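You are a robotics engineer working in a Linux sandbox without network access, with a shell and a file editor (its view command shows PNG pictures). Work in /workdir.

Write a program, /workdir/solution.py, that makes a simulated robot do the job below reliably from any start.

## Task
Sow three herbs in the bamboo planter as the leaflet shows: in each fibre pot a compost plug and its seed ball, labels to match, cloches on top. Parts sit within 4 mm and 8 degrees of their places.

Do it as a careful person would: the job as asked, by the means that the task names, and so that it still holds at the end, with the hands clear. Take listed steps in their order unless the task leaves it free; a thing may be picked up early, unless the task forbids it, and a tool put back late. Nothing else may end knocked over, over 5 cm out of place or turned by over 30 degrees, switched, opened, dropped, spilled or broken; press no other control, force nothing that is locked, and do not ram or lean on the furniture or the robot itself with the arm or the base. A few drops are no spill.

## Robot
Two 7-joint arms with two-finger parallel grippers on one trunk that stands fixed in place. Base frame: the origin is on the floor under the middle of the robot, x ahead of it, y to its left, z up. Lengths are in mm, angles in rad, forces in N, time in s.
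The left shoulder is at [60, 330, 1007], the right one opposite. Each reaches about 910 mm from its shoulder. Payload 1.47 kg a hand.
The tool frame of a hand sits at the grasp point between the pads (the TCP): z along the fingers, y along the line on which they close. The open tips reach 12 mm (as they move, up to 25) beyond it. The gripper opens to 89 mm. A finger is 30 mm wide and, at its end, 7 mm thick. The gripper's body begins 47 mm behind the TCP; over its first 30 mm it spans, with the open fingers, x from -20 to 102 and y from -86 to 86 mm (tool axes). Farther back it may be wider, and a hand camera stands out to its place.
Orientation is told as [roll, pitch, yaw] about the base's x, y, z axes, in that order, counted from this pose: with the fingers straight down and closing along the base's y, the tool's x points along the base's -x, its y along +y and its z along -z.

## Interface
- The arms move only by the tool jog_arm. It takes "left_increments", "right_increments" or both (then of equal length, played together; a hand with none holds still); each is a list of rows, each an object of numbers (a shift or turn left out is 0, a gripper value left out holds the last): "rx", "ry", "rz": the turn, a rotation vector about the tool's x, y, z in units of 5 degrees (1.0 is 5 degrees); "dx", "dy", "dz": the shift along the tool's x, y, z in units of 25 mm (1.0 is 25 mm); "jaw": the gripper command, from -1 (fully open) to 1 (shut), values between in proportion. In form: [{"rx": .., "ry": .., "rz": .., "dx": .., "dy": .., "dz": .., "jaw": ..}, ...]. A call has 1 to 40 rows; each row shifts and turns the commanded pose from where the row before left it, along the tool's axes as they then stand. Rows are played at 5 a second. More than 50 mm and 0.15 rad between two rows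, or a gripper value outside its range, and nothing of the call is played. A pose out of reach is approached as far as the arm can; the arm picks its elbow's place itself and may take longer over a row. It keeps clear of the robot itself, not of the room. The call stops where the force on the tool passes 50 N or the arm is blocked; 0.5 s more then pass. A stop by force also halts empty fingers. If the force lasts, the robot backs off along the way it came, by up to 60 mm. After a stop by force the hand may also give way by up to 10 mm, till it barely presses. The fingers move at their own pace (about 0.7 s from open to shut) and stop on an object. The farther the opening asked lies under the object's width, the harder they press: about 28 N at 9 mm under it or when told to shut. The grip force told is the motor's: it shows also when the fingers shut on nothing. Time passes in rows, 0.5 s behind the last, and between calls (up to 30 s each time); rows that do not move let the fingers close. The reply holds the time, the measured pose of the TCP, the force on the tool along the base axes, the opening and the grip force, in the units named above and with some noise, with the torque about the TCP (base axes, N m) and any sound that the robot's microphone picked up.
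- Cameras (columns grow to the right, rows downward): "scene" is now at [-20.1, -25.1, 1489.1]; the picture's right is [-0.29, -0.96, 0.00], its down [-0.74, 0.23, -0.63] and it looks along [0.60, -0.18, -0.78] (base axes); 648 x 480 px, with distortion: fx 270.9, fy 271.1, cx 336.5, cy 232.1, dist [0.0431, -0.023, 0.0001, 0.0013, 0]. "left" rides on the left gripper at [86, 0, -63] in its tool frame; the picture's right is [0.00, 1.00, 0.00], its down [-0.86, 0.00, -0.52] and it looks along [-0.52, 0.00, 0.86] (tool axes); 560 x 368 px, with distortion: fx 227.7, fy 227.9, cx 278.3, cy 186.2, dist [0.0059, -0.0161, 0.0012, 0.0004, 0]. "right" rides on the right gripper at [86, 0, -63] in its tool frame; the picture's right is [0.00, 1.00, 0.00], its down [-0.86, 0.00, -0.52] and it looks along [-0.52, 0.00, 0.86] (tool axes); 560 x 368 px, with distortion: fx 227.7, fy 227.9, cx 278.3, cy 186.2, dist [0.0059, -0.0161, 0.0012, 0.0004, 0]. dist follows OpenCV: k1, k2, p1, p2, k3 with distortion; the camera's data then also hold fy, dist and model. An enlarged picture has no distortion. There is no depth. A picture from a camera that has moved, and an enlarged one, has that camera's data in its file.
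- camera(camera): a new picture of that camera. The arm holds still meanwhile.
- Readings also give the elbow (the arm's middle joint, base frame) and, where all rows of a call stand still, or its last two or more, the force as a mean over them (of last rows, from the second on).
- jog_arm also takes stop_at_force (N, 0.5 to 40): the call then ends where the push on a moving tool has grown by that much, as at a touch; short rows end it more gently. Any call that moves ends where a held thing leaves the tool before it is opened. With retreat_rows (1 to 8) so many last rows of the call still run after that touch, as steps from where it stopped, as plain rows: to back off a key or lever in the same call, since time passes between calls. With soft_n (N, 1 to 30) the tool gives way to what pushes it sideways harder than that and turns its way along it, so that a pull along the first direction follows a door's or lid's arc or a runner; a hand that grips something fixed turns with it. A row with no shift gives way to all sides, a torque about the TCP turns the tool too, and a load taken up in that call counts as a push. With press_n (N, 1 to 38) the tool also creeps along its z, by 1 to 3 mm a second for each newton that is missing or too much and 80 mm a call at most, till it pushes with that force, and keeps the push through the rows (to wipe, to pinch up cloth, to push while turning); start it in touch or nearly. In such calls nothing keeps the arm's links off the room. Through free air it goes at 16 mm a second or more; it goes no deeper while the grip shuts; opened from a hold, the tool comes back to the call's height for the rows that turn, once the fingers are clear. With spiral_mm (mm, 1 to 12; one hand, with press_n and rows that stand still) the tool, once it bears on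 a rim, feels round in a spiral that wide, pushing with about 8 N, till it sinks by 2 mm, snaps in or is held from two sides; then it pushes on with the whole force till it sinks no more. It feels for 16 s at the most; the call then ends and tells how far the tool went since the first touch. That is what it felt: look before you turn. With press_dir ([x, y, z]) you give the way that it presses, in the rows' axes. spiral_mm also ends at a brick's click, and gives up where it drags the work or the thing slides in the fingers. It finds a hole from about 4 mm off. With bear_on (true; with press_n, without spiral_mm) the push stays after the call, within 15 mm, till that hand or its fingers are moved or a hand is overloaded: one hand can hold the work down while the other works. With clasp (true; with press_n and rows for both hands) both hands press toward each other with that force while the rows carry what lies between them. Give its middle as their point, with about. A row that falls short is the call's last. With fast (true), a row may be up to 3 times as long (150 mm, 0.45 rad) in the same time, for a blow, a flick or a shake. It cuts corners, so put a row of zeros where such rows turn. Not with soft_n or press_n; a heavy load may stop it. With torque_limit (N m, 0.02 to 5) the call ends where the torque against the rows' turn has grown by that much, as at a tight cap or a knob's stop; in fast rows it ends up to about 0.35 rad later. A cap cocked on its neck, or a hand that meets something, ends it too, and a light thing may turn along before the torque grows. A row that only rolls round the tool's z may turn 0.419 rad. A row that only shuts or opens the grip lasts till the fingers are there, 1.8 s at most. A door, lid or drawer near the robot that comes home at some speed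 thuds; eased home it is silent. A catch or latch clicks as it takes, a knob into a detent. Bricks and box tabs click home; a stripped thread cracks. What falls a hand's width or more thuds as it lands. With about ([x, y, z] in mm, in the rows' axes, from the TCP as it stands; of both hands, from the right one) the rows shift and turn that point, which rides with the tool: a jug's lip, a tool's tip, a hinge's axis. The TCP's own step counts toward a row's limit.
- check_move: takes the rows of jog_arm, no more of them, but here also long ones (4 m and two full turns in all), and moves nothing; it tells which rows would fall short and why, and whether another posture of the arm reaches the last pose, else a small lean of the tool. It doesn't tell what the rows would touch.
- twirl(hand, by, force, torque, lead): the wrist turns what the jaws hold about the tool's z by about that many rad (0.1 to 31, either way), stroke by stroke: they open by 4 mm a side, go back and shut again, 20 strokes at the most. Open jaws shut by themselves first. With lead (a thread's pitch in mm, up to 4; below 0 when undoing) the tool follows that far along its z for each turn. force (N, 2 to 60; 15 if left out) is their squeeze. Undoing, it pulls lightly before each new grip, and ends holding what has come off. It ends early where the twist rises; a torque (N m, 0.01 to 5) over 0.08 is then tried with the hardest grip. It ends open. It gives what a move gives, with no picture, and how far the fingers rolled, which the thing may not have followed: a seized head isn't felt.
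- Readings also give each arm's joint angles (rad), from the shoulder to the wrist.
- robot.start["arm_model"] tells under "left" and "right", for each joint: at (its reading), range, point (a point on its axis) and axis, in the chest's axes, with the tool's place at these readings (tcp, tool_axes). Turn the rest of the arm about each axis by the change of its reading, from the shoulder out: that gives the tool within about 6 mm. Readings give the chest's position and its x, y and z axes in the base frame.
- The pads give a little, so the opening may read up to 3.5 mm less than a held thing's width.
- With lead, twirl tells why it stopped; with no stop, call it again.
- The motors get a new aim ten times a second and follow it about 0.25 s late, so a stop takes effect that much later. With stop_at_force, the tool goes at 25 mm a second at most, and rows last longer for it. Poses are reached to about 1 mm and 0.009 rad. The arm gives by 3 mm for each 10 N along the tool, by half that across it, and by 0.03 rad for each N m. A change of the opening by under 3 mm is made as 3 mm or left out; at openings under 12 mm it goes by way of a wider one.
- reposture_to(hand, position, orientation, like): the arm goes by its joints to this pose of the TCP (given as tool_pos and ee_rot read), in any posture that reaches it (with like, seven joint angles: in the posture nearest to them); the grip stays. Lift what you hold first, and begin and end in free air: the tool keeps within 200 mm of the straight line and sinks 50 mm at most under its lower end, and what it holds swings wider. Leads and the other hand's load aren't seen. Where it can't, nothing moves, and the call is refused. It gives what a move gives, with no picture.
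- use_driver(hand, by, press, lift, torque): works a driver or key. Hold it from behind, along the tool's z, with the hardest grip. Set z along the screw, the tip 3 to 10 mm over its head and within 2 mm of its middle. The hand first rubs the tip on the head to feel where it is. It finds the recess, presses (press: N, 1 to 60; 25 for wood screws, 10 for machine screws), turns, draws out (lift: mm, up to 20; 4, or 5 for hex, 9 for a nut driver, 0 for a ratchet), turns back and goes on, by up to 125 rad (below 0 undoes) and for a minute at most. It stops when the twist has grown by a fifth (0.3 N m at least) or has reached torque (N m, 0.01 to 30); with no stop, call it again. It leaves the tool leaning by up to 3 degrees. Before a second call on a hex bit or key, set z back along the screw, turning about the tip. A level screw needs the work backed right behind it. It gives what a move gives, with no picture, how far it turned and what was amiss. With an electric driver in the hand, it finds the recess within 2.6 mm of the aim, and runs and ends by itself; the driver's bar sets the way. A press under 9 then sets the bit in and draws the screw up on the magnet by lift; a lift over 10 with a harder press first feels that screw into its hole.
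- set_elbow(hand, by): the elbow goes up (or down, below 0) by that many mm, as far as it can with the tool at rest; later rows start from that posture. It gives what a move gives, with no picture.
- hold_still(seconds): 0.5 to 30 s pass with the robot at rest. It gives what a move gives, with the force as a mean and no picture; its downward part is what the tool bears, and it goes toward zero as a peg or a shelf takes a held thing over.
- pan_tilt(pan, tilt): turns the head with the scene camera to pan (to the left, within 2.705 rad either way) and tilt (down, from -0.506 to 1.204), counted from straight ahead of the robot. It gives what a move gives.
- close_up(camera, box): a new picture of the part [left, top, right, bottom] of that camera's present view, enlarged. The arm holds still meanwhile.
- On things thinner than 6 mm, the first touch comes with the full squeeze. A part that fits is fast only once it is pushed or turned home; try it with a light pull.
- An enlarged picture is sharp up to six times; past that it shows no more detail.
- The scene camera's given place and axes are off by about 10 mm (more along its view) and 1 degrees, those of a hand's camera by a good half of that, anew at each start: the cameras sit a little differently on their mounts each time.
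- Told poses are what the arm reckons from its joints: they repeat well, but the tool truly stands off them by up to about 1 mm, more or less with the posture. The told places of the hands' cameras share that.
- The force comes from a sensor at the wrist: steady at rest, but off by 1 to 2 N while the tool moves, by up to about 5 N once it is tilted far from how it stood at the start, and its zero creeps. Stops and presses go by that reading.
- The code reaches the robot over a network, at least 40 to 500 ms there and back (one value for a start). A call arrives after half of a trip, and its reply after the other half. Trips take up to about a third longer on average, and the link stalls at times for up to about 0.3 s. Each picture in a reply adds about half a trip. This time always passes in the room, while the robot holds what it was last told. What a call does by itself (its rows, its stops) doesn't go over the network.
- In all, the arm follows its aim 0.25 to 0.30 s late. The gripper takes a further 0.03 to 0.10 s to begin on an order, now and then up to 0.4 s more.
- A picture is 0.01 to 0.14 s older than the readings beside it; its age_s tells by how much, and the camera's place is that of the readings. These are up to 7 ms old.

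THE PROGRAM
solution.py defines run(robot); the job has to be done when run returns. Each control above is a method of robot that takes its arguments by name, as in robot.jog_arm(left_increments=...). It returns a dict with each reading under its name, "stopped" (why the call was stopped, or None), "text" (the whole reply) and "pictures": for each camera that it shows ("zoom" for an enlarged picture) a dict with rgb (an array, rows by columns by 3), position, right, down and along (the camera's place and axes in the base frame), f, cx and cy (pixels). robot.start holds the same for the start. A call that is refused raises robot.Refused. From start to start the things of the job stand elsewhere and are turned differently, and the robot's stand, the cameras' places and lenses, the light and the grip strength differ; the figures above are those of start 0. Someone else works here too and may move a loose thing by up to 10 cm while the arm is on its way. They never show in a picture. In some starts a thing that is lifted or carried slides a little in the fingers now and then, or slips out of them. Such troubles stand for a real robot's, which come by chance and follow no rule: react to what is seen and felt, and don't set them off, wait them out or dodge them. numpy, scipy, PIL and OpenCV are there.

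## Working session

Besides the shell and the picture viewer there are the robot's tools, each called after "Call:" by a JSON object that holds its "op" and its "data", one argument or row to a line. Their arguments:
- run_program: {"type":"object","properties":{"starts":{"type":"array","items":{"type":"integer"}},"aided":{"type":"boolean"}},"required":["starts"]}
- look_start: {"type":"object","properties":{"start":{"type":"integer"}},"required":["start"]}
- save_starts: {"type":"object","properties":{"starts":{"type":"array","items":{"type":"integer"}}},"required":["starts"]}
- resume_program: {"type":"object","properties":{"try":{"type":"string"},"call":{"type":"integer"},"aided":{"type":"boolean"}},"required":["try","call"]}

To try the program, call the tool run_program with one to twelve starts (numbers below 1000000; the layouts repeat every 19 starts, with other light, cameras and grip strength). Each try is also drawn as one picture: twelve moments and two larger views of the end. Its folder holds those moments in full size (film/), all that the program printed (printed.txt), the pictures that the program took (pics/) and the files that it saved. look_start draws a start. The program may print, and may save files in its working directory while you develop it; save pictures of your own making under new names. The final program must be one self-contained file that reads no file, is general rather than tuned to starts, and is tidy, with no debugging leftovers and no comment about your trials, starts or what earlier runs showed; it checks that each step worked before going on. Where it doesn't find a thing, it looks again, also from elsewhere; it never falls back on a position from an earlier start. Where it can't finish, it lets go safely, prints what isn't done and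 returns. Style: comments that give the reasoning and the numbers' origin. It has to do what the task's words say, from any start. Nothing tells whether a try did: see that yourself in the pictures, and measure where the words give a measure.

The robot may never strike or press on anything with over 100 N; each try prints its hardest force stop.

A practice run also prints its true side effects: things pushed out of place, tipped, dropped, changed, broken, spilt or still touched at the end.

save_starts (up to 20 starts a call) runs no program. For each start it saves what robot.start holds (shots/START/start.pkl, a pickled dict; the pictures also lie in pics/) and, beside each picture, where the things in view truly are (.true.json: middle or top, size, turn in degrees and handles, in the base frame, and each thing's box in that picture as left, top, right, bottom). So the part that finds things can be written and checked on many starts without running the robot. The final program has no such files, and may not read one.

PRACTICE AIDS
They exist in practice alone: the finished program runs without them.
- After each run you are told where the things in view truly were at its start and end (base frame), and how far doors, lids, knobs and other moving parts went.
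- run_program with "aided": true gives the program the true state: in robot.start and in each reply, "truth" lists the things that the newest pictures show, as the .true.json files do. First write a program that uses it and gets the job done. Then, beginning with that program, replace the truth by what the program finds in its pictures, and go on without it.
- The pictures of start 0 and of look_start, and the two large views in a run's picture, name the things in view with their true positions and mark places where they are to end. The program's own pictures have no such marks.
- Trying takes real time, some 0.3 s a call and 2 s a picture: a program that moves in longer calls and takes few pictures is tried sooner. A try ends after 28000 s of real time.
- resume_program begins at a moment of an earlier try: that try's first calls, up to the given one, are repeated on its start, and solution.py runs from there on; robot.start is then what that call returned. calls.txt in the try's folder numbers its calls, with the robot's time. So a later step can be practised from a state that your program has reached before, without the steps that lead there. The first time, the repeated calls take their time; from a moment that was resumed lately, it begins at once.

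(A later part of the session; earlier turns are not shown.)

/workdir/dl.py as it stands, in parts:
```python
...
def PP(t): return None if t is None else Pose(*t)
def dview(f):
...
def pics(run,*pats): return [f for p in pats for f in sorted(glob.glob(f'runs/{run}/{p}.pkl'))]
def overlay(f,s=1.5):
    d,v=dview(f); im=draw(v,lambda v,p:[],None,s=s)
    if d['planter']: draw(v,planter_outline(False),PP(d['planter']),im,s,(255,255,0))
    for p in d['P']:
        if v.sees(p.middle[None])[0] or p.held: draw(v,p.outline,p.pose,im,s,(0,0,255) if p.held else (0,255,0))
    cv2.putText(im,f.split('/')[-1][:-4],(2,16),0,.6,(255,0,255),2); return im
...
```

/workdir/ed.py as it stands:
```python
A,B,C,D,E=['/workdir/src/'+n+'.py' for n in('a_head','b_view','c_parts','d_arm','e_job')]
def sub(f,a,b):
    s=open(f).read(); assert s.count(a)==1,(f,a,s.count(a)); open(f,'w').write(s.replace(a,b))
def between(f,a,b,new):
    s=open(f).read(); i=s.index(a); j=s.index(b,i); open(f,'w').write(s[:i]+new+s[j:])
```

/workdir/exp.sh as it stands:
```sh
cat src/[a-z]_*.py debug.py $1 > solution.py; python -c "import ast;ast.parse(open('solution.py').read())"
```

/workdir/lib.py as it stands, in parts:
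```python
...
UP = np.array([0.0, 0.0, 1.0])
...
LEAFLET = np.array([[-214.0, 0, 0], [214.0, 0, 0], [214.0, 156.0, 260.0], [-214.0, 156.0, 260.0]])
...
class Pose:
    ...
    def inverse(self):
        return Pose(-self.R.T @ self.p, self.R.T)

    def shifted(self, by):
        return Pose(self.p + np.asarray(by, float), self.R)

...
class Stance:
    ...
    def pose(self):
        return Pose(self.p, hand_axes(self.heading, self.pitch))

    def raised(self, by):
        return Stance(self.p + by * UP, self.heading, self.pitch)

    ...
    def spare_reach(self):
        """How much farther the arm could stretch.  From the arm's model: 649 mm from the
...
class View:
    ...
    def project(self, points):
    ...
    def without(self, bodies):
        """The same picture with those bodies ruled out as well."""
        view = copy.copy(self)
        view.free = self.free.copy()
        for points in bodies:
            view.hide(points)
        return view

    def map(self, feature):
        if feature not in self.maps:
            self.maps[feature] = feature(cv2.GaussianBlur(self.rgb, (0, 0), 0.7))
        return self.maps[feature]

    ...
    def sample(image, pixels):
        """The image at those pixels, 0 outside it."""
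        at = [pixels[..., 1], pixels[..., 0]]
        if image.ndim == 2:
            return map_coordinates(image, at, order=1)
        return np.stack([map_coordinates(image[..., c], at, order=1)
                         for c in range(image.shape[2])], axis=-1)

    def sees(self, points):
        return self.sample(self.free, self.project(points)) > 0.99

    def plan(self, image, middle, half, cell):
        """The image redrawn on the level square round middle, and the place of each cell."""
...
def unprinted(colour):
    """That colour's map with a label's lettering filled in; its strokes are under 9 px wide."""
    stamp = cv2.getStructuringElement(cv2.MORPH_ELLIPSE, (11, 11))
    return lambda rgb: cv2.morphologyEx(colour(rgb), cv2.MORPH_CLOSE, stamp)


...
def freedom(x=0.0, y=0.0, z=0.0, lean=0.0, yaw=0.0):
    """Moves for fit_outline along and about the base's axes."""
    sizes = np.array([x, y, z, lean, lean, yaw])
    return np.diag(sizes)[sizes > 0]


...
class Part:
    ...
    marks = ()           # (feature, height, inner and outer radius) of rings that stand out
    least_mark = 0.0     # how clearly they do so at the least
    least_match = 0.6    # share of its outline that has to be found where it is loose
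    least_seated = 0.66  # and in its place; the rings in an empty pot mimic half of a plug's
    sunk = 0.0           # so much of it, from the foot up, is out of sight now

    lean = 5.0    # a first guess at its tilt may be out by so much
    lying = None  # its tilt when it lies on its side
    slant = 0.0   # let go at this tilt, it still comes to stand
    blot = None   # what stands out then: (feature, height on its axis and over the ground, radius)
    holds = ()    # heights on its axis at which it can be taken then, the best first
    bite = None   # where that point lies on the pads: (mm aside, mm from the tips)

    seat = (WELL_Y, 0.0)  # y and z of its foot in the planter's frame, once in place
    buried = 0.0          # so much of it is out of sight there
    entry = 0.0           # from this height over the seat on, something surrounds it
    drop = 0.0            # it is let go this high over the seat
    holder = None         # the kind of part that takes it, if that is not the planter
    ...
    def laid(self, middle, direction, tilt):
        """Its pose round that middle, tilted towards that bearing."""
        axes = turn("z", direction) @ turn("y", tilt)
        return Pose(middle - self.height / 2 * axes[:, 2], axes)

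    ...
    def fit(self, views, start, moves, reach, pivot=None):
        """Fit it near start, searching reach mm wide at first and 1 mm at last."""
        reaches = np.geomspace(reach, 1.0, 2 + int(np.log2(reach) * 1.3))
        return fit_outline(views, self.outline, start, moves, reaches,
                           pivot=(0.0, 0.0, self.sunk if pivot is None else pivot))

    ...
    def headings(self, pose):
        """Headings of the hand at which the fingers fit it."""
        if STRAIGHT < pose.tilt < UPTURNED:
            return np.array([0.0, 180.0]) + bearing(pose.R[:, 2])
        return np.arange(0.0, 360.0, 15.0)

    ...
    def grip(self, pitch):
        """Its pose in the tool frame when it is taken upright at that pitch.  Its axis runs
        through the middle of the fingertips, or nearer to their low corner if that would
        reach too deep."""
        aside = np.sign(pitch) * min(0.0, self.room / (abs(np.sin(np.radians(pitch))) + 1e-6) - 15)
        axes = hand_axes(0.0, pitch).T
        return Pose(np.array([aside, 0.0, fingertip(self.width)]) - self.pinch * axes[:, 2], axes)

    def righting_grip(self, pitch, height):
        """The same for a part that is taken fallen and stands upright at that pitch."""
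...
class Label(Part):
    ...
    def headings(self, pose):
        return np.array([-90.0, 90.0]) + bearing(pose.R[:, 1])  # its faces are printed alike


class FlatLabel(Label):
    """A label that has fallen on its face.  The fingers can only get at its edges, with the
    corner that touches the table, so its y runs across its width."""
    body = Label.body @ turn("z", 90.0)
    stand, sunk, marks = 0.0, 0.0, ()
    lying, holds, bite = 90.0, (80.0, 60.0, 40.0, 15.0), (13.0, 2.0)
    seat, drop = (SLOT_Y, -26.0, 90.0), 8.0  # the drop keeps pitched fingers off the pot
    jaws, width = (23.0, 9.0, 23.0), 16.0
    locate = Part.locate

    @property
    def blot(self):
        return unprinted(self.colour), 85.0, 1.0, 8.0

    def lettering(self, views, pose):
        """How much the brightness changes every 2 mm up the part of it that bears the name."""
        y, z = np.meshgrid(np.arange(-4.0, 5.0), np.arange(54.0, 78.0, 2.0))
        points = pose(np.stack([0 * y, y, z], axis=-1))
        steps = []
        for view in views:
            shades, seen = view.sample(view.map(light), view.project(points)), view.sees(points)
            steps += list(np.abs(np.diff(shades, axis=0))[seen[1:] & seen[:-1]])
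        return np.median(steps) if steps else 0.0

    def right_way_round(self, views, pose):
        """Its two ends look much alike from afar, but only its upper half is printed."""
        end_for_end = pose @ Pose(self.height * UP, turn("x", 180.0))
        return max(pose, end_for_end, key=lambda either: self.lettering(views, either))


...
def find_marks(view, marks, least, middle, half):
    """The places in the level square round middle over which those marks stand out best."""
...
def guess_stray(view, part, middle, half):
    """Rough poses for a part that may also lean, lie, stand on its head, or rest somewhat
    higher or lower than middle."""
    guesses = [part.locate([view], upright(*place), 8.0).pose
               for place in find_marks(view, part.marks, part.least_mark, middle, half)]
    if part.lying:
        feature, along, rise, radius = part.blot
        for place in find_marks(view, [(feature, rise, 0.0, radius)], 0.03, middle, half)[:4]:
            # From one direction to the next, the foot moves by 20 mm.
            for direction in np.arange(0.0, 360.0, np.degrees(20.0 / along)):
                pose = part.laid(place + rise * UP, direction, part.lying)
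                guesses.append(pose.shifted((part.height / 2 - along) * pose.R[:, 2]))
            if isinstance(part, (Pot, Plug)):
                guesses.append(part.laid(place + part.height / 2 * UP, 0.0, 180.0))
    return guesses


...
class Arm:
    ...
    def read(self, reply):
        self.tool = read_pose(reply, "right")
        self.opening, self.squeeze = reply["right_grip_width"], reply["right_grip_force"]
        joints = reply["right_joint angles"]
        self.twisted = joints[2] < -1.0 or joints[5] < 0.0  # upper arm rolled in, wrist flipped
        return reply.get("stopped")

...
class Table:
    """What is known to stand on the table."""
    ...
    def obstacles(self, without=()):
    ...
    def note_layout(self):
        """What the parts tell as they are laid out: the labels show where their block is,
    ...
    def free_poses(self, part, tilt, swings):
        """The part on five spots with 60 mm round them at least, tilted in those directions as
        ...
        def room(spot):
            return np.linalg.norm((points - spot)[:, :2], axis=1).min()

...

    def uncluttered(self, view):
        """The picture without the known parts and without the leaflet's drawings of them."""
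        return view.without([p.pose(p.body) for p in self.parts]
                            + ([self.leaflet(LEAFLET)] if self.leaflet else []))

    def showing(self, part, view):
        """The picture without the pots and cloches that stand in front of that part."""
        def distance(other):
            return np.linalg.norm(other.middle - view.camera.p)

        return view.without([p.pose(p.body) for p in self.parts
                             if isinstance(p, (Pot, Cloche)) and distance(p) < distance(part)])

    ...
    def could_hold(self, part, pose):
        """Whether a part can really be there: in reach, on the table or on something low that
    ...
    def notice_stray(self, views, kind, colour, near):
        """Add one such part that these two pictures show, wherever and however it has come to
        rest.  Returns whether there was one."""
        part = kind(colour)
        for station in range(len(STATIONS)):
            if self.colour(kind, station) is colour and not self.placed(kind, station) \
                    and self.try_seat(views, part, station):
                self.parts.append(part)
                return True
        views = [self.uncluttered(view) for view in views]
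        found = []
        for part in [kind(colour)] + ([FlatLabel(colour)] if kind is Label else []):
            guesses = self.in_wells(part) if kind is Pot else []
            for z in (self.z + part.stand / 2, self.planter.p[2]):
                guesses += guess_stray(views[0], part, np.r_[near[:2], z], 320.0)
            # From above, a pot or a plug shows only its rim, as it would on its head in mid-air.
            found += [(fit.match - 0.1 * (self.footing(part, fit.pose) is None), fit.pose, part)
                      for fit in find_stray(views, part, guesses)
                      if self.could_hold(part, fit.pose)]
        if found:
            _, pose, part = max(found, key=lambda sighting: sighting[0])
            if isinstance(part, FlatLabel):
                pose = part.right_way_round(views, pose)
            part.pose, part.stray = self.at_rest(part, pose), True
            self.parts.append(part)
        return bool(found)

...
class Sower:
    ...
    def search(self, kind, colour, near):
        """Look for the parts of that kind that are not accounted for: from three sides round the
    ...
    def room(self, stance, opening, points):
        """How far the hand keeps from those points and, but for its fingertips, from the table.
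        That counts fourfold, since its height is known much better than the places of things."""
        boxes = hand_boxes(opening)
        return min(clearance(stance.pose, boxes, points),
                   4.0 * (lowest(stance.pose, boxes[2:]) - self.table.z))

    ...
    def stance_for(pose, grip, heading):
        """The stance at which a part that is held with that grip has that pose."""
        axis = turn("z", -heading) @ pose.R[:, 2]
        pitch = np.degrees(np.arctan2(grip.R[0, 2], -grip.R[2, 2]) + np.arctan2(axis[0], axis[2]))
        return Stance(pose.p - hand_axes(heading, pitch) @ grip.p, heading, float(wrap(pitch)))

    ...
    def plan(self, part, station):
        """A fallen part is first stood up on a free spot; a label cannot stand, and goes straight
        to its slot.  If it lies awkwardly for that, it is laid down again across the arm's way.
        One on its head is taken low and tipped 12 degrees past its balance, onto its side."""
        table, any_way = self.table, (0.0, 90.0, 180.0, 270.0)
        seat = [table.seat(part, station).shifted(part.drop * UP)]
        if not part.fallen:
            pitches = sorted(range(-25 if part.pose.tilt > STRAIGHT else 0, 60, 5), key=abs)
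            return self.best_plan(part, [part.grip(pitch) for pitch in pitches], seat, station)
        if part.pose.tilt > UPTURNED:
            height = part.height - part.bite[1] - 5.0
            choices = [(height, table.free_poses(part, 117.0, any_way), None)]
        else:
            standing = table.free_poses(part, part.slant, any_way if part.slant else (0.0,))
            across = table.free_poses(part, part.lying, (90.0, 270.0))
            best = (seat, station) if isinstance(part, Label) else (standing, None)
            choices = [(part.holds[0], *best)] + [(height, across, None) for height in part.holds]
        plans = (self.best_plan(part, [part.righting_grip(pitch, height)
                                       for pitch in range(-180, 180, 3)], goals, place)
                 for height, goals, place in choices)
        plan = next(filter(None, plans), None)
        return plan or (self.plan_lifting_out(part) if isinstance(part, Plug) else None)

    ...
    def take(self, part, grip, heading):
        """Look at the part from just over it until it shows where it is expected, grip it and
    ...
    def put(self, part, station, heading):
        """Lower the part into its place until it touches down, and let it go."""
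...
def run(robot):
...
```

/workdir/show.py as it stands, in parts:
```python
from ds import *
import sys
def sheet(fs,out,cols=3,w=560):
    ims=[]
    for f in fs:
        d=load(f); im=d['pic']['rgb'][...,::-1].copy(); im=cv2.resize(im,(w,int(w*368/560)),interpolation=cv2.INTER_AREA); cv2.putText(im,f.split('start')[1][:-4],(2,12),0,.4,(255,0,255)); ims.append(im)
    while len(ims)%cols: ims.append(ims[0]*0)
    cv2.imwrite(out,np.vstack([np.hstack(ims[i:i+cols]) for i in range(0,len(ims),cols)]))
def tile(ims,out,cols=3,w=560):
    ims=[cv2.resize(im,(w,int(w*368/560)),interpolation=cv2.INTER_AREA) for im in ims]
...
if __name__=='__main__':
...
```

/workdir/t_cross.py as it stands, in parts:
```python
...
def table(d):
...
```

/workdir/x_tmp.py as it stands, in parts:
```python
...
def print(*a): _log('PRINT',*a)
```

```bash
cd /workdir; python - <<'EOF'
from ed import *
between(C,"    def lettering(self, views, pose):","    def right_way_round",'''    def lettering(self, views, pose):
        """The share of its colour that gives way to letters, where all three names run."""
        y, z = np.meshgrid(np.arange(-3.0, 4.0), np.arange(60.0, 80.0))
        points = pose(np.stack([0 * y, y, z], axis=-1))

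        def amount(feature):
            return 1e-6 + sum(view.sample(view.map(feature), view.project(points))
                              [view.sees(points)].sum() for view in views)

        return 1.0 - amount(self.colour) / amount(unprinted(self.colour))

''')
EOF
cat src/[a-z]_*.py > lib.py; awk 'length>100' src/*.py; python t_flip.py; (echo "_SAB={'label':2};_SEED=5;_LO=3;_HI=12;_STOP='cloche'"; cat x_sab.py) > x_tmp.py; sh exp.sh x_tmp.py
```

```text
74 [-6.16 -5.05 -5.03 -4.85 -4.71 -4.64 -4.14 -1.68  0.05  0.35  1.03  1.16  1.48  1.55  1.61  1.96  2.11  2.7   3.    3.02  3.05  3.07  3.1   3.13  3.15  3.18  3.27  3.33  3.4   3.45  3.46  3.51  3.52
  3.62  3.62  3.64  3.65  3.65  3.7   3.71  3.77  3.78  3.78  3.78  3.8   3.83  3.84  3.87  3.88  3.9   3.94  4.03  4.08  4.09  4.1   4.12  4.22  4.26  4.28  4.29  4.43  4.46  4.48  4.52  4.52  4.57
  4.59  4.68  4.72  4.73  5.11  5.18  5.44  5.65]
```

Call:
{"op": "run_program", "data": {
  "starts": [1,4,9,14,18,11],
  "aided": true
}}

```text
start 1: the program ran to its end; ended at 684 s after 339 calls; force stops 0; side effects: none; picture: runs/065_start1/film.png
truly, at the start (base frame, mm): bamboo planter middle [675.0, -230.0, 757.0], turned -47.0 degrees; fibre pot middle [362.0, -131.0, 769.0], turned -35.0 degrees; compost plug middle [315.0, -64.0, 761.0], turned -23.0 degrees; red seed ball middle [555.0, -277.0, 761.0], turned -31.0 degrees; red basil label middle [649.0, -365.0, 794.0], turned -45.0 degrees; clear cloche middle [747.0, -478.0, 780.0], turned -50.0 degrees; fibre pot middle [450.0, -68.0, 769.0], turned -31.0 degrees; compost plug middle [389.0, -17.0, 761.0], turned -42.0 degrees; yellow seed ball middle [470.0, -225.0, 761.0], turned -31.0 degrees; yellow dill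 label middle [684.0, -401.0, 794.0], turned -45.0 degrees; clear cloche middle [818.0, -401.0, 780.0], turned -51.0 degrees; fibre pot middle [550.0, -27.0, 769.0], turned -31.0 degrees; compost plug middle [479.0, 78.0, 761.0], turned -43.0 degrees; blue seed ball middle [512.0, -251.0, 761.0], turned -31.0 degrees; blue parsley label middle [614.0, -330.0, 794.0], turned -45.0 degrees; clear cloche middle [842.0, -550.0, 780.0], turned -50.0 degrees
truly, at the end (base frame, mm): bamboo planter middle [675.0, -230.0, 757.0], turned -47.0 degrees; fibre pot middle [606.0, -174.0, 777.0], turned -34.0 degrees; compost plug middle [667.0, -237.0, 772.0], turned -28.0 degrees; red seed ball middle [607.0, -173.0, 791.0], turned -1.0 degrees; red basil label middle [651.0, -291.0, 774.0], turned -50.0 degrees; clear cloche middle [747.0, -478.0, 780.0], turned -50.0 degrees; fibre pot middle [667.0, -236.0, 777.0], turned -31.0 degrees; compost plug middle [609.0, -173.0, 772.0], turned -120.0 degrees; yellow seed ball middle [667.0, -237.0, 791.0], turned -31.0 degrees; yellow dill label middle [709.0, -198.0, 794.0], turned -47.0 degrees; clear cloche middle [818.0, -401.0, 780.0], turned -51.0 degrees; fibre pot middle [727.0, -303.0, 777.0], turned -30.0 degrees; compost plug middle [727.0, -302.0, 772.0], turned -42.0 degrees; blue seed ball middle [727.0, -302.0, 791.0], turned -31.0 degrees; blue parsley label middle [769.0, -264.0, 794.0], turned -47.0 degrees; clear cloche middle [842.0, -550.0, 780.0], turned -50.0 degrees

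start 4: the program ran to its end; ended at 621 s after 335 calls; force stops 0; side effects: none; picture: runs/065_start4/film.png
truly, at the start (base frame, mm): bamboo planter middle [662.0, -196.0, 757.0], turned -45.0 degrees; fibre pot middle [392.0, -155.0, 769.0], turned -44.0 degrees; compost plug middle [321.0, -102.0, 761.0], turned -60.0 degrees; red seed ball middle [542.0, -341.0, 761.0], turned -47.0 degrees; red basil label middle [646.0, -406.0, 794.0], turned -64.0 degrees; clear cloche middle [766.0, -523.0, 780.0], turned -59.0 degrees; fibre pot middle [452.0, -85.0, 769.0], turned -40.0 degrees; compost plug middle [369.0, -44.0, 761.0], turned -66.0 degrees; yellow seed ball middle [474.0, -267.0, 761.0], turned -47.0 degrees; yellow dill label middle [668.0, -451.0, 794.0], turned -64.0 degrees; clear cloche middle [822.0, -352.0, 780.0], turned -57.0 degrees; fibre pot middle [558.0, 35.0, 769.0], turned -52.0 degrees; compost plug middle [464.0, 52.0, 761.0], turned -30.0 degrees; blue seed ball middle [508.0, -304.0, 761.0], turned -47.0 degrees; blue parsley label middle [624.0, -361.0, 794.0], turned -64.0 degrees; clear cloche middle [855.0, -473.0, 780.0], turned -42.0 degrees
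truly, at the end (base frame, mm): bamboo planter middle [662.0, -196.0, 757.0], turned -45.0 degrees; fibre pot middle [591.0, -143.0, 777.0], turned -44.0 degrees; compost plug middle [592.0, -142.0, 772.0], turned -60.0 degrees; red seed ball middle [591.0, -143.0, 791.0], turned -47.0 degrees; red basil label middle [630.0, -103.0, 794.0], turned -45.0 degrees; clear cloche middle [766.0, -523.0, 780.0], turned -59.0 degrees; fibre pot middle [717.0, -266.0, 777.0], turned -10.0 degrees; compost plug middle [655.0, -204.0, 772.0], turned -62.0 degrees; yellow seed ball middle [655.0, -205.0, 791.0], turned -48.0 degrees; yellow dill label middle [694.0, -164.0, 794.0], turned -45.0 degrees; clear cloche middle [822.0, -352.0, 780.0], turned -57.0 degrees; fibre pot middle [655.0, -204.0, 777.0], turned -53.0 degrees; compost plug middle [717.0, -266.0, 772.0], turned -30.0 degrees; blue seed ball middle [717.0, -267.0, 791.0], turned -47.0 degrees; blue parsley label middle [758.0, -224.0, 794.0], turned -45.0 degrees; clear cloche middle [855.0, -473.0, 780.0], turned -42.0 degrees

start 9: the program ran to its end; ended at 602 s after 312 calls; force stops 0; side effects: none; picture: runs/065_start9/film.png
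truly, at the start (base frame, mm): bamboo planter middle [664.0, -217.0, 757.0], turned -67.0 degrees; fibre pot middle [385.0, -145.0, 769.0], turned -38.0 degrees; compost plug middle [327.0, -76.0, 761.0], turned -36.0 degrees; red seed ball middle [525.0, -286.0, 761.0], turned -47.0 degrees; red basil label middle [604.0, -395.0, 794.0], turned -45.0 degrees; clear cloche middle [733.0, -472.0, 780.0], turned -45.0 degrees; fibre pot middle [498.0, -103.0, 769.0], turned -45.0 degrees; compost plug middle [382.0, -27.0, 761.0], turned -54.0 degrees; yellow seed ball middle [457.0, -213.0, 761.0], turned -47.0 degrees; yellow dill label middle [639.0, -430.0, 794.0], turned -45.0 degrees; clear cloche middle [829.0, -396.0, 780.0], turned -47.0 degrees; fibre pot middle [605.0, 23.0, 769.0], turned -51.0 degrees; compost plug middle [432.0, 36.0, 761.0], turned -54.0 degrees; blue seed ball middle [491.0, -249.0, 761.0], turned -47.0 degrees; blue parsley label middle [569.0, -359.0, 794.0], turned -45.0 degrees; clear cloche middle [817.0, -536.0, 780.0], turned -37.0 degrees
truly, at the end (base frame, mm): bamboo planter middle [664.0, -217.0, 757.0], turned -67.0 degrees; fibre pot middle [654.0, -223.0, 777.0], turned -39.0 degrees; compost plug middle [620.0, -142.0, 772.0], turned -38.0 degrees; red seed ball middle [620.0, -141.0, 791.0], turned -17.0 degrees; red basil label middle [684.0, -95.0, 741.0], turned 24.0 degrees; clear cloche middle [733.0, -472.0, 780.0], turned -45.0 degrees; fibre pot middle [690.0, -303.0, 777.0], turned -45.0 degrees; compost plug middle [690.0, -303.0, 772.0], turned -23.0 degrees; yellow seed ball middle [655.0, -222.0, 791.0], turned -47.0 degrees; yellow dill label middle [706.0, -199.0, 794.0], turned -67.0 degrees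; clear cloche middle [829.0, -396.0, 780.0], turned -47.0 degrees; fibre pot middle [619.0, -140.0, 777.0], turned -110.0 degrees; compost plug middle [655.0, -222.0, 772.0], turned -52.0 degrees; blue seed ball middle [689.0, -304.0, 791.0], turned -47.0 degrees; blue parsley label middle [741.0, -280.0, 794.0], turned -67.0 degrees; clear cloche middle [817.0, -536.0, 780.0], turned -37.0 degrees

start 14: the program ran to its end; ended at 664 s after 357 calls; force stops 0; side effects: none; picture: runs/065_start14/film.png
truly, at the start (base frame, mm): bamboo planter middle [674.0, -219.0, 757.0], turned -29.0 degrees; fibre pot middle [417.0, -172.0, 769.0], turned -26.0 degrees; compost plug middle [321.0, -36.0, 761.0], turned -45.0 degrees; red seed ball middle [542.0, -309.0, 761.0], turned -39.0 degrees; red basil label middle [651.0, -395.0, 794.0], turned -42.0 degrees; clear cloche middle [748.0, -528.0, 780.0], turned -47.0 degrees; fibre pot middle [475.0, -86.0, 769.0], turned -42.0 degrees; compost plug middle [398.0, -57.0, 761.0], turned -59.0 degrees; yellow seed ball middle [464.0, -246.0, 761.0], turned -39.0 degrees; yellow dill label middle [688.0, -428.0, 794.0], turned -42.0 degrees; clear cloche middle [876.0, -348.0, 780.0], turned -37.0 degrees; fibre pot middle [580.0, -15.0, 769.0], turned -23.0 degrees; compost plug middle [440.0, 43.0, 761.0], turned -62.0 degrees; blue seed ball middle [503.0, -278.0, 761.0], turned -39.0 degrees; blue parsley label middle [614.0, -361.0, 794.0], turned -42.0 degrees; clear cloche middle [889.0, -485.0, 780.0], turned -30.0 degrees
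truly, at the end (base frame, mm): bamboo planter middle [674.0, -219.0, 757.0], turned -29.0 degrees; fibre pot middle [592.0, -185.0, 777.0], turned -26.0 degrees; compost plug middle [593.0, -185.0, 772.0], turned -44.0 degrees; red seed ball middle [592.0, -185.0, 791.0], turned -70.0 degrees; red basil label middle [621.0, -134.0, 794.0], turned -29.0 degrees; clear cloche middle [748.0, -528.0, 780.0], turned -47.0 degrees; fibre pot middle [670.0, -226.0, 777.0], turned -43.0 degrees; compost plug middle [747.0, -271.0, 772.0], turned -58.0 degrees; yellow seed ball middle [670.0, -228.0, 791.0], turned -38.0 degrees; yellow dill label middle [697.0, -178.0, 795.0], turned -29.0 degrees; clear cloche middle [876.0, -348.0, 780.0], turned -37.0 degrees; fibre pot middle [748.0, -271.0, 777.0], turned -23.0 degrees; compost plug middle [670.0, -227.0, 772.0], turned -63.0 degrees; blue seed ball middle [747.0, -271.0, 791.0], turned -39.0 degrees; blue parsley label middle [774.0, -221.0, 794.0], turned -29.0 degrees; clear cloche middle [889.0, -485.0, 780.0], turned -30.0 degrees

start 18: the program ran to its end; ended at 538 s after 310 calls; force stops 0; side effects: none; picture: runs/065_start18/film.png
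truly, at the start (base frame, mm): bamboo planter middle [655.0, -230.0, 757.0], turned -34.0 degrees; fibre pot middle [402.0, -157.0, 769.0], turned -45.0 degrees; compost plug middle [338.0, -109.0, 761.0], turned -60.0 degrees; red seed ball middle [523.0, -291.0, 761.0], turned -40.0 degrees; red basil label middle [640.0, -403.0, 794.0], turned -42.0 degrees; clear cloche middle [756.0, -521.0, 780.0], turned -54.0 degrees; fibre pot middle [473.0, -89.0, 769.0], turned -42.0 degrees; compost plug middle [401.0, -37.0, 761.0], turned -63.0 degrees; yellow seed ball middle [447.0, -227.0, 761.0], turned -40.0 degrees; yellow dill label middle [676.0, -436.0, 794.0], turned -42.0 degrees; clear cloche middle [842.0, -346.0, 780.0], turned -36.0 degrees; fibre pot middle [540.0, -29.0, 769.0], turned -44.0 degrees; compost plug middle [478.0, 28.0, 761.0], turned -72.0 degrees; blue seed ball middle [485.0, -259.0, 761.0], turned -40.0 degrees; blue parsley label middle [603.0, -369.0, 794.0], turned -42.0 degrees; clear cloche middle [914.0, -462.0, 780.0], turned -21.0 degrees
truly, at the end (base frame, mm): bamboo planter middle [655.0, -230.0, 757.0], turned -34.0 degrees; fibre pot middle [577.0, -190.0, 777.0], turned -45.0 degrees; compost plug middle [576.0, -190.0, 772.0], turned -60.0 degrees; red seed ball middle [576.0, -190.0, 791.0], turned -55.0 degrees; red basil label middle [607.0, -142.0, 794.0], turned -34.0 degrees; clear cloche middle [756.0, -521.0, 780.0], turned -54.0 degrees; fibre pot middle [649.0, -239.0, 777.0], turned -43.0 degrees; compost plug middle [650.0, -239.0, 772.0], turned -64.0 degrees; yellow seed ball middle [648.0, -239.0, 791.0], turned -51.0 degrees; yellow dill label middle [680.0, -192.0, 794.0], turned -32.0 degrees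; clear cloche middle [842.0, -346.0, 780.0], turned -36.0 degrees; fibre pot middle [723.0, -288.0, 777.0], turned -58.0 degrees; compost plug middle [722.0, -288.0, 772.0], turned -75.0 degrees; blue seed ball middle [724.0, -288.0, 791.0], turned -40.0 degrees; blue parsley label middle [754.0, -240.0, 794.0], turned -34.0 degrees; clear cloche middle [914.0, -462.0, 780.0], turned -21.0 degrees

start 11: the program ran to its end; ended at 1364 s after 591 calls; force stops 0; side effects: none; picture: runs/065_start11/film.png
truly, at the start (base frame, mm): bamboo planter middle [650.0, -212.0, 757.0], turned -49.0 degrees; fibre pot middle [417.0, -152.0, 769.0], turned -44.0 degrees; compost plug middle [360.0, 12.0, 761.0], turned -50.0 degrees; red seed ball middle [550.0, -283.0, 761.0], turned -49.0 degrees; red basil label middle [614.0, -384.0, 794.0], turned -45.0 degrees; clear cloche middle [742.0, -451.0, 780.0], turned -40.0 degrees; fibre pot middle [482.0, -105.0, 769.0], turned -45.0 degrees; compost plug middle [384.0, -65.0, 761.0], turned -51.0 degrees; yellow seed ball middle [484.0, -207.0, 761.0], turned -49.0 degrees; yellow dill label middle [649.0, -419.0, 794.0], turned -45.0 degrees; clear cloche middle [833.0, -375.0, 780.0], turned -32.0 degrees; fibre pot middle [543.0, -30.0, 769.0], turned -50.0 degrees; compost plug middle [451.0, 71.0, 761.0], turned -30.0 degrees; blue seed ball middle [517.0, -245.0, 761.0], turned -49.0 degrees; blue parsley label middle [578.0, -349.0, 794.0], turned -45.0 degrees; clear cloche middle [887.0, -526.0, 780.0], turned -57.0 degrees
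truly, at the end (base frame, mm): bamboo planter middle [650.0, -212.0, 757.0], turned -49.0 degrees; fibre pot middle [585.0, -153.0, 777.0], turned -44.0 degrees; compost plug middle [585.0, -152.0, 772.0], turned -52.0 degrees; red seed ball middle [585.0, -153.0, 791.0], turned -64.0 degrees; red basil label middle [521.0, -91.0, 759.0], turned -138.0 degrees; clear cloche middle [742.0, -451.0, 780.0], turned -40.0 degrees; fibre pot middle [701.0, -286.0, 777.0], turned -90.0 degrees; compost plug middle [700.0, -285.0, 772.0], turned -53.0 degrees; yellow seed ball middle [643.0, -219.0, 791.0], turned -50.0 degrees; yellow dill label middle [685.0, -182.0, 794.0], turned 131.0 degrees; clear cloche middle [833.0, -375.0, 780.0], turned -32.0 degrees; fibre pot middle [643.0, -220.0, 777.0], turned -50.0 degrees; compost plug middle [643.0, -220.0, 772.0], turned -29.0 degrees; blue seed ball middle [701.0, -286.0, 791.0], turned -49.0 degrees; blue parsley label middle [742.0, -249.0, 794.0], turned -49.0 degrees; clear cloche middle [887.0, -526.0, 780.0], turned -57.0 degrees
```

```bash
cd /workdir; python sm.py 065 | cut -c1-900; for s in 1 9 11; do echo == $s; grep "PLAN red label" runs/065_start$s/log.txt | cut -c1-150 | head -9; done
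```

```text
start1 n 15 pot:0.9/1 plug:1.2/1 ball:0.7/0 label:0.5/1 centre 1 notdone 4
      80:3: compost plug slipped out of fingers. | 91:Plug [395  -0 753] 80 | 142:Plug [418 -42 738] 0 | 226:SAB | 228:1: red label slipped out of fingers. | 237:FlatLabel [ 624 -309  739 ] 45 | 237:The hand finds no red label that it can get at. | 249:SAB | 250:2: yellow label slipped out of fingers. | 259:FlatLabel [ 701 -203  783] 118 | 287:FlatLabel [347  25 739] 90 | 338:The hand finds no red label that it can get at.
start11 n 15 pot:1.3/0 plug:0.6/1 ball:0.9/0 label:1.1/1 centre 0 notdone 4
      170:SAB | 172:1: red label slipped out of fingers. | 221:The hand finds no red label that it can get at. | 235:2: yellow label slipped out of fingers. | 244:FlatLabel [ 602 -341  739] 64 | 256:2: fingers did not close on yellow label. | 265:FlatLabel [ 602 -341  739] 63 | 272:2: yellow label is not where it was. | 281:FlatLabel [ 602 -342   739] 64 | 293:2: fingers did not close on yellow label. | 302:FlatLabel [ 603 -341  739] 63 | 309:2: yellow label is not where it was. | 318:FlatLabel [ 602 -341  739] 63 | 333:2: fingers did not close on yellow label. | 342:3: blue label is not where it was. | 354:Label [ 568 -354  738] 2 | 386:FlatLabel [ 621 -363  739] 64 | 398:1: fingers did not close on red label. | 407:FlatLabel [ 626 -370  747] 90 | 414:1: red label is not where it was. | 423:FlatLabel [ 626  -370  745] 90 | 439:FlatLabel [ 626 -371  745] 90 | 455:FlatLabel [ 627 -370  73
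start14 n 15 pot:1.9/0 plug:1.4/1 ball:1.2/0 label:0.9/4 centre 3 notdone 0
      202:SAB | 203:1: red label slipped out of fingers. | 212:FlatLabel [ 622 -104  738] 90 | 222:1: fingers met something on way down to red labe | 231:FlatLabel [ 622 -104   738] 90 | 242:1: fingers did not close on red label. | 251:FlatLabel [ 621 -104   738] 90 | 272:FlatLabel [368 -19 738] 90 | 303:SAB | 305:2: yellow label slipped out of fingers. | 314:Label [ 689 -426  745] 3
start18 n 15 pot:1.3/0 plug:0.5/1 ball:1.4/0 label:1.3/1 centre 0 notdone 0
      175:SAB | 177:1: red label slipped out of fingers. | 186:FlatLabel [ 605 -233   772] 90 | 208:FlatLabel [378.    -3 738] 90 | 254:SAB | 256:2: yellow label slipped out of fingers. | 265:FlatLabel [ 681 -398  738] 63
start4 n 15 pot:1.3/1 plug:1.0/0 ball:1.2/0 label:1.9/2 centre 0 notdone 0
      170:SAB | 172:1: red label slipped out of fingers. | 185:FlatLabel [ 593 -302  738] 63 | 204:FlatLabel [421  -57 738] 90 | 236:SAB | 238:2: yellow label slipped out of fingers. | 247:Label [ 672 -448   745] 4 | 282:3: blue label slipped out of fingers. | 292:Label [ 622 -362  745] 1 | 313:Label [ 621 -359  745] 2
start9 n 15 pot:1.4/1 plug:0.9/1 ball:1.2/0 label:0.8/1 centre 0 notdone 4
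      39:2: fibre pot is not where it was. | 48:Pot [663   83 739] 0 | 179:SAB | 180:1: red label slipped out of fingers. | 189:FlatLabel [ 702 -137  740] 90 | 189:The hand finds no red label that it can get at. | 199:SAB | 201:2: yellow label slipped out of fingers. | 210:FlatLabel [ 687.   -247  774] 90 | 231:FlatLabel [385 -50 740] 90 | 279:3: blue label slipped out of fingers. | 289:Label [ 565 -359  747] 1 | 311:The hand finds no red label that it can get at.
== 1
[217 419s] PLAN red label 0 [ 647. -366.  747.] Label tilt 2 take 132 0 put 133 0 [ 648. -133.  844.] True
[237 457s] PLAN red label 0 [ 624. -309.  740.] FlatLabel tilt 45 none
[338 680s] PLAN red label 0 [ 624. -309.  740.] FlatLabel tilt 45 none
== 9
[169 314s] PLAN red label 0 [ 603. -397.  747.] Label tilt 2 take 131 0 put 113 0 [ 671. -118.  845.] True
[189 350s] PLAN red label 0 [ 702. -138.  740.] FlatLabel tilt 90 none
[311 598s] PLAN red label 0 [ 702. -138.  740.] FlatLabel tilt 90 none
== 11
[161 314s] PLAN red label 0 [ 612. -385.  746.] Label tilt 2 take 131 0 put 131 0 [ 626. -115.  844.] True
[386 860s] PLAN red label 0 [ 621. -363.  739.] FlatLabel tilt 64 take 65 1 put 129 27 [443.   1. 766.] False
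[407 909s] PLAN red label 0 [ 627. -371.  747.] FlatLabel tilt 90 take 81 12 put 129 12 [460. -19. 764.] False
[423 951s] PLAN red label 0 [ 626. -371.  745.] FlatLabel tilt 90 take 80 12 put 129 12 [460. -19. 764.] False
[439 993s] PLAN red label 0 [ 627. -371.  746.] FlatLabel tilt 90 take 80 12 put 129 12 [460. -19. 764.] False
[455 1034s] PLAN red label 0 [ 628. -370.  739.] FlatLabel tilt 90 take 82 6 put 129 6 [462. -21. 763.] False
[471 1078s] PLAN red label 0 [ 626. -370.  740.] FlatLabel tilt 58 take 154 9 put 220 -6 [ 639. -107.  856.] True
```

```bash
cd /workdir; python - <<'EOF'
from dl import *
import re
fs=[]
for s,call in((1,237),(9,189),(11,221),(11,244),(11,407),(14,212)):
    L=open(f'runs/065_start{s}/log.txt').read().split('\n')
    n=[int(m[1]) for l in L if (m:=re.search(r'SEAT (\d+) ',l)) and int(l[1:].split(' ')[0])<=call]
    n=n[-1] if call!=221 else [int(m[1]) for l in L if (m:=re.search(r'SEAT (\d+) ',l)) and 172<int(l[1:].split(' ')[0])][0]
    fs+=pics(f'065_start{s}',f'{n:03d}_*')
print(fs)
tile([overlay(f) for f in fs],'m0.png',3,600)
EOF
```

```text
['runs/065_start1/057_search.pkl', 'runs/065_start9/048_search.pkl', 'runs/065_start11/046_search.pkl', 'runs/065_start11/070_search.pkl', 'runs/065_start11/118_search.pkl', 'runs/065_start14/051_search.pkl']
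```

View /workdir/m0.png

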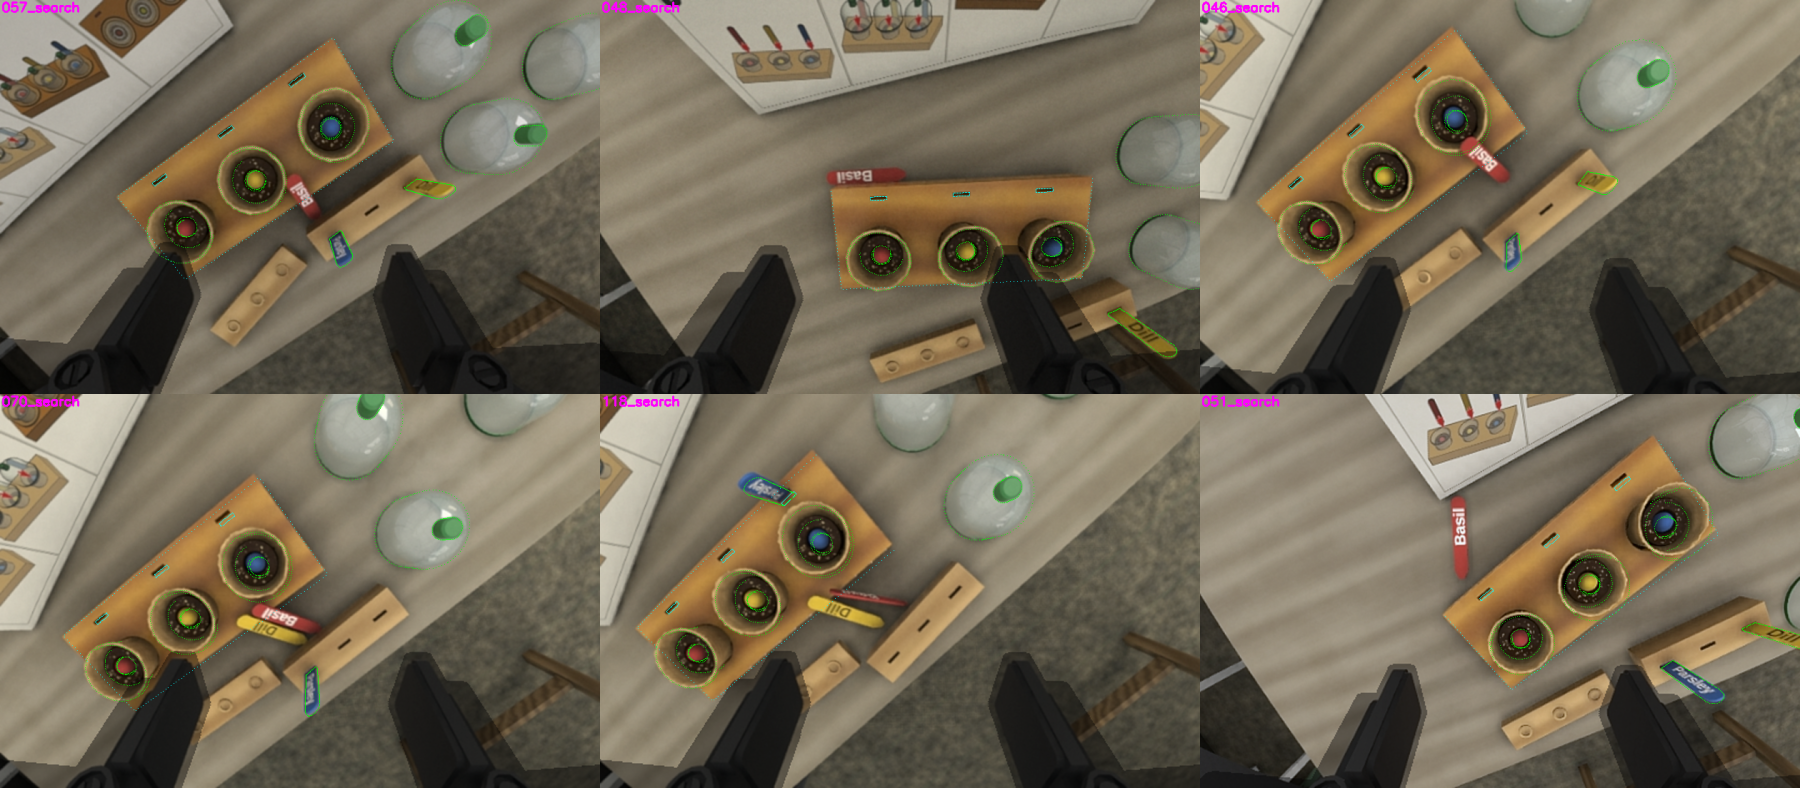

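```bash
cd /workdir; cat > t_lean.py <<'EOF'
from dl import *
import lib,time
from lib import *
def state(run,n):
    L=[dview(f) for f in pics(run,f'{n-1:03d}_*',f'{n:03d}_*')];e=L[-1][0]
    T=lib.Table(PP(e['planter']));T.leaflet=PP(e['leaflet'])
    d0,_=dview(pics(run,'011_*')[0]);T.parts=d0['P'];T.note_layout();T.parts=e['P']
    w=Sower.__new__(Sower);w.table=T;return w,[v for _,v in L],e
if __name__=='__main__':
  for run,n in(('065_start1',57),('065_start9',48),('065_start11',46)):
    w,views,e=state(run,n);T=w.table
    r=T.notice_stray(views,Label,red,e['pose'][0]);print(run,r)
    if not r:
        tr=[x for x in e['truth'] if 'basil' in x['name']][0];print(tr['centre'],tr['tilt']);continue
    p=T.parts[-1];print(T.planter.inverse()(p.pose([[0,0,0],[0,0,93]])).round(),p.pose.tilt);pts=T.obstacles([p])
    for opening in(23,19):
      out=[]
      for h in (91,85,80,70,60,50,40,30,15,8):
        best=(-9,)
        for pitch in range(-180,180,3):
            g=p.righting_grip(pitch,h)
            for hd in p.headings(p.pose):
                s=w.stance_for(p.pose,g,hd)
                if -38<s.pitch<66 and s.spare_reach()>10: best=max(best,(round(min(w.room(s,opening,pts),w.room(s.raised(34),opening,pts)),1),round(s.pitch)))
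        out.append((h,*[float(x) for x in best]))
      print(opening,out)
EOF
python t_lean.py
```

```text
065_start1 True
[[ 25. -90. -33.]
 [ 32. -25.  33.]] 44.597669672881736
23 [(91, 0.3, 12.0), (85, 0.6, 54.0), (80, 0.3, 51.0), (70, 0.0, 63.0), (60, 4.8, -3.0), (50, 0.6, -3.0), (40, 0.4, -3.0), (30, 0.2, -21.0), (15, 0.0, 63.0), (8, 0.0, 63.0)]
19 [(91, 0.0, 63.0), (85, 1.5, -3.0), (80, 2.3, -3.0), (70, 0.0, 63.0), (60, 4.8, -3.0), (50, 0.6, -3.0), (40, 2.1, -3.0), (30, 0.2, -21.0), (15, 0.0, 63.0), (8, 0.0, 63.0)]
065_start9 True
[[ -58.   67.  -33.]
 [-151.   67.  -33.]] 89.99999999999999
23 [(91, 8.6, 0.0), (85, 2.6, 0.0), (80, 0.3, 60.0), (70, 0.0, 60.0), (60, 0.0, 63.0), (50, 0.0, 63.0), (40, 0.0, 63.0), (30, 0.0, 63.0), (15, 0.0, 63.0), (8, 0.0, 63.0)]
19 [(91, 8.6, 0.0), (85, 2.6, 0.0), (80, 0.3, 60.0), (70, 0.0, 60.0), (60, 0.0, 63.0), (50, 0.0, 63.0), (40, 0.0, 63.0), (30, 0.0, 63.0), (15, 0.0, 63.0), (8, 0.0, 63.0)]
065_start11 False
[659.0, -320.0, 777.0] 37
```

```bash
cd /workdir; python - <<'EOF'
from ed import *
sub(C,'''    slant = 0.0   # let go at this tilt, it still comes to stand
''','''    propped = ()  # other tilts to look for it at, as it leans on something
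    slant = 0.0   # let go at this tilt, it still comes to stand
''')
sub(C,'''    lying, holds, bite = 90.0, (80.0, 60.0, 40.0, 15.0), (13.0, 2.0)
''','''    lying, propped = 90.0, (40.0,)  # on a pot's rim
    holds, bite = (80.0, 60.0, 40.0, 15.0, 70.0, 50.0, 28.0, 86.0), (13.0, 2.0)
''')
between(C,"    if part.lying:\n        feature, along","    return guesses",'''    for tilt in (part.lying, *part.propped) if part.lying else ():
        feature, along, rise, radius = part.blot
        rise += along * (np.cos(np.radians(tilt)) - np.cos(np.radians(part.lying)))
        for place in find_marks(view, [(feature, rise, 0.0, radius)], 0.03, middle, half)[:4]:
            # From one direction to the next, the foot moves by 20 mm.
            for direction in np.arange(0.0, 360.0, np.degrees(20.0 / along)):
                pose = part.laid(place + rise * UP, direction, tilt)
                guesses.append(pose.shifted((part.height / 2 - along) * pose.R[:, 2]))
            if isinstance(part, (Pot, Plug)):
                guesses.append(part.laid(place + part.height / 2 * UP, 0.0, 180.0))
''')
sub(E,'''            across = table.free_poses(part, part.lying, (90.0, 270.0))
            best = (seat, station) if isinstance(part, Label) else (standing, None)
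            choices = [(part.holds[0], *best)] + [(height, across, None) for height in part.holds]
''','''            best = (seat, station) if isinstance(part, Label) else (standing, None)
            choices = [(part.holds[0], *best)]
            for tilt in (part.lying, part.pose.tilt):  # or let go as it leans, to fall flat
                across = table.free_poses(part, tilt, (90.0, 270.0))
                choices += [(height, across, None) for height in part.holds]
''')
EOF
cat src/[a-z]_*.py > lib.py; awk 'length>100' src/*.py; cat > t_x.py <<'EOF'
from t_lean import *
for run,n in(('065_start1',57),('065_start9',48),('065_start11',46)):
    w,views,e=state(run,n);T=w.table;t=time.time()
    r=T.notice_stray(views,Label,red,e['pose'][0]);print(run,r,round(time.time()-t))
    if r:
        p=T.parts[-1];tr=[x for x in e['truth'] if 'basil' in x['name']][0];print(p.middle-tr['centre'],p.pose.tilt,tr['tilt'])
        t=time.time();pl=w.plan(p,0);print(pl and (pl.take,pl.put,pl.seats,pl.grip.inverse()([0,0,20])),round(time.time()-t))
EOF
python t_x.py
```

```text
065_start1 True 12
[ 0.07  1.66 -0.13] 44.651713545209454 45
(Stance(p=array([ 649.39, -292.77,  806.09]), heading=np.float64(213.10280534932417), pitch=-2.567361433622125), Stance(p=array([385.49, -17.49, 805.86]), heading=np.float64(133.52531375786668), pitch=-2.651713545209475), False, array([11.66,  0.  , 53.52])) 1
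065_start9 True 14
[-0.21 -0.24 -0.77] 89.99999999999999 90
(Stance(p=array([662.73, -47.14, 763.22]), heading=np.float64(113.64241861075031), pitch=0.0), Stance(p=array([382.24, -46.33, 763.22]), heading=np.float64(124.33376231852073), pitch=0.0), False, array([-2.99,  0.  , 99.  ])) 1
065_start11 False 13
```

```bash
cd /workdir; cat > t_x.py <<'EOF'
from t_lean import *
for n in (46,48,50,52):
    w,raw,e=state('065_start11',n);T=w.table
    tr=[x for x in e['truth'] if 'basil' in x['name']]
    if not tr: continue
    tr=tr[0];part=FlatLabel(red)
    for name,views in(('masked',[T.uncluttered(v) for v in raw]),('raw',raw)):
        g=guess_stray(views[0],part,np.r_[e['pose'][0][:2],T.z],320.)
        g=[q for q in g if np.linalg.norm(q([0,0,46.5])-tr['centre'])<35]
        fits=[part.fit(views,q,freedom(10,10,10,10,20),12.,46.5) for q in g]
        f=max(fits,key=lambda f:f.match,default=None)
        print(n,name,len(g),f and (round(f.match,2),round(f.seen,2),(f.pose([0,0,46.5])-tr['centre']).round(),round(f.pose.tilt),T.could_hold(part,f.pose)))
EOF
python t_x.py
```

```text
46 masked 27 (0.66, 1.0, array([-15., -15., -35.]), 22, np.False_)
46 raw 41 (1.0, 1.0, array([0., 1., 0.]), 38, np.True_)
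48 masked 39 (1.0, 0.59, array([-2., -2.,  3.]), 33, np.True_)
48 raw 30 (1.0, 1.0, array([0., 0., 1.]), 38, np.True_)
50 masked 14 (0.73, 0.57, array([ 20.,  -0., -44.]), 74, np.False_)
50 raw 27 (0.99, 1.0, array([-0.,  1., -0.]), 38, np.True_)
52 masked 19 (0.65, 1.0, array([-12.,  -5.,  -7.]), 26, np.False_)
52 raw 34 (1.0, 1.0, array([-0.,  1.,  2.]), 37, np.True_)
```

```bash
cd /workdir; python - <<'EOF'
from ed import *
between(E,"    def uncluttered(self, view):","    def showing(self",'''    def uncluttered(self, view, keep=()):
        """The picture without the leaflet's drawings and the known parts, but for those kinds."""
        return view.without([p.pose(p.body) for p in self.parts if not isinstance(p, keep)]
                            + ([self.leaflet(LEAFLET)] if self.leaflet else []))

''')
sub(E,'''        views = [self.uncluttered(view) for view in views]
        found = []
''','''        # A label may lean on a pot, and then shows in front of it.
        views = [self.uncluttered(view, (Pot, Plug) if kind is Label else ()) for view in views]
        found = []
''')
EOF
cat src/[a-z]_*.py > lib.py; awk 'length>100' src/*.py; cat > t_x.py <<'EOF'
from t_lean import *
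for run,n in(('065_start1',57),('065_start9',48),('065_start11',46)):
    w,views,e=state(run,n);T=w.table;t=time.time()
    r=T.notice_stray(views,Label,red,e['pose'][0]);print(run,r,round(time.time()-t))
    if r:
        p=T.parts[-1];tr=[x for x in e['truth'] if 'basil' in x['name']][0];print(p.middle-tr['centre'],p.pose.tilt,tr['tilt'])
        t=time.time();pl=w.plan(p,0);print(pl and (pl.take.pitch,pl.put.pitch,pl.seats,pl.grip.inverse()([0,0,20])),round(time.time()-t))
EOF
python t_x.py; (python t_stray2.py 14 'runs/0[46][25]_*' > stray3.txt 2>&1 &) ; sleep 1
```

```text
065_start1 True 13
[-0.19  1.04 -0.13] 44.324908801692885 45
(2.3248232636653654, 48.0, False, array([-11.66,   0.  ,  53.52])) 0
065_start9 True 16
[-0.21 -0.24 -0.77] 89.99999999999999 90
(0.0, 0.0, False, array([-2.99,  0.  , 99.  ])) 1
065_start11 True 15
[ 0.42  0.9  -1.22] 37.51490924639526 37
(1.503412556970659, 54.0, False, array([-12.28,   0.  ,  54.78])) 0
```

```bash
cd /workdir; for i in $(seq 56); do pgrep -f t_stray2.py >/dev/null || break; sleep 10; done; cat stray3.txt | cut -c1-200
```

```text
83
```

```bash
cd /workdir; for i in $(seq 56); do pgrep -f "python t_stray2.py" >/dev/null || break; sleep 10; done; cat stray3.txt | cut -c1-200
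```

```text
83
```

```bash
cd /workdir; for i in $(seq 57); do grep -q "^Cloche\|Error" stray3.txt && break; sleep 10; done; cat stray3.txt | cut -c1-200
```

```text
83
042_start9/063_search.pkl ['Label', False, None, None, 8.0] ['Label', True, np.float64(62.9), (149, 90), 15.3]
065_start11/046_search.pkl ['Label', False, None, None, 7.8] ['Label', True, np.float64(1.6), (38, 37), 15.4]
065_start11/048_search.pkl ['Label', False, None, None, 4.6] ['Label', True, np.float64(1.5), (38, 37), 9.7]
065_start11/050_search.pkl ['Label', False, None, None, 3.8] ['Label', True, np.float64(1.6), (37, 37), 12.4]
065_start11/052_search.pkl ['Label', False, None, None, 7.8] ['Label', True, np.float64(1.1), (37, 37), 15.8]
065_start11/054_search.pkl ['Label', False, None, None, 3.5] ['Label', True, np.float64(1.8), (38, 37), 9.9]
065_start11/056_search.pkl ['Label', False, None, None, 3.5] ['Label', True, np.float64(2.2), (37, 37), 12.3]
065_start4/048_search.pkl ['Label', False, None, None, 7.7] ['Label', True, np.float64(2.5), (59, 64), 15.3]
Pot [(np.float64(7.9), 15, 15), (np.float64(7.9), 15, 15)]
Plug [(np.float64(2.4), 20, 20), (np.float64(2.4), 20, 20)]
Ball [(np.float64(0.0), 0, 0), (np.float64(0.0), 0, 0)]
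Label [(np.float64(6.7), 36, 48), (np.float64(13.0), 44, 48)]
Cloche [(np.float64(0.0), 0, 0), (np.float64(0.0), 0, 0)]
```

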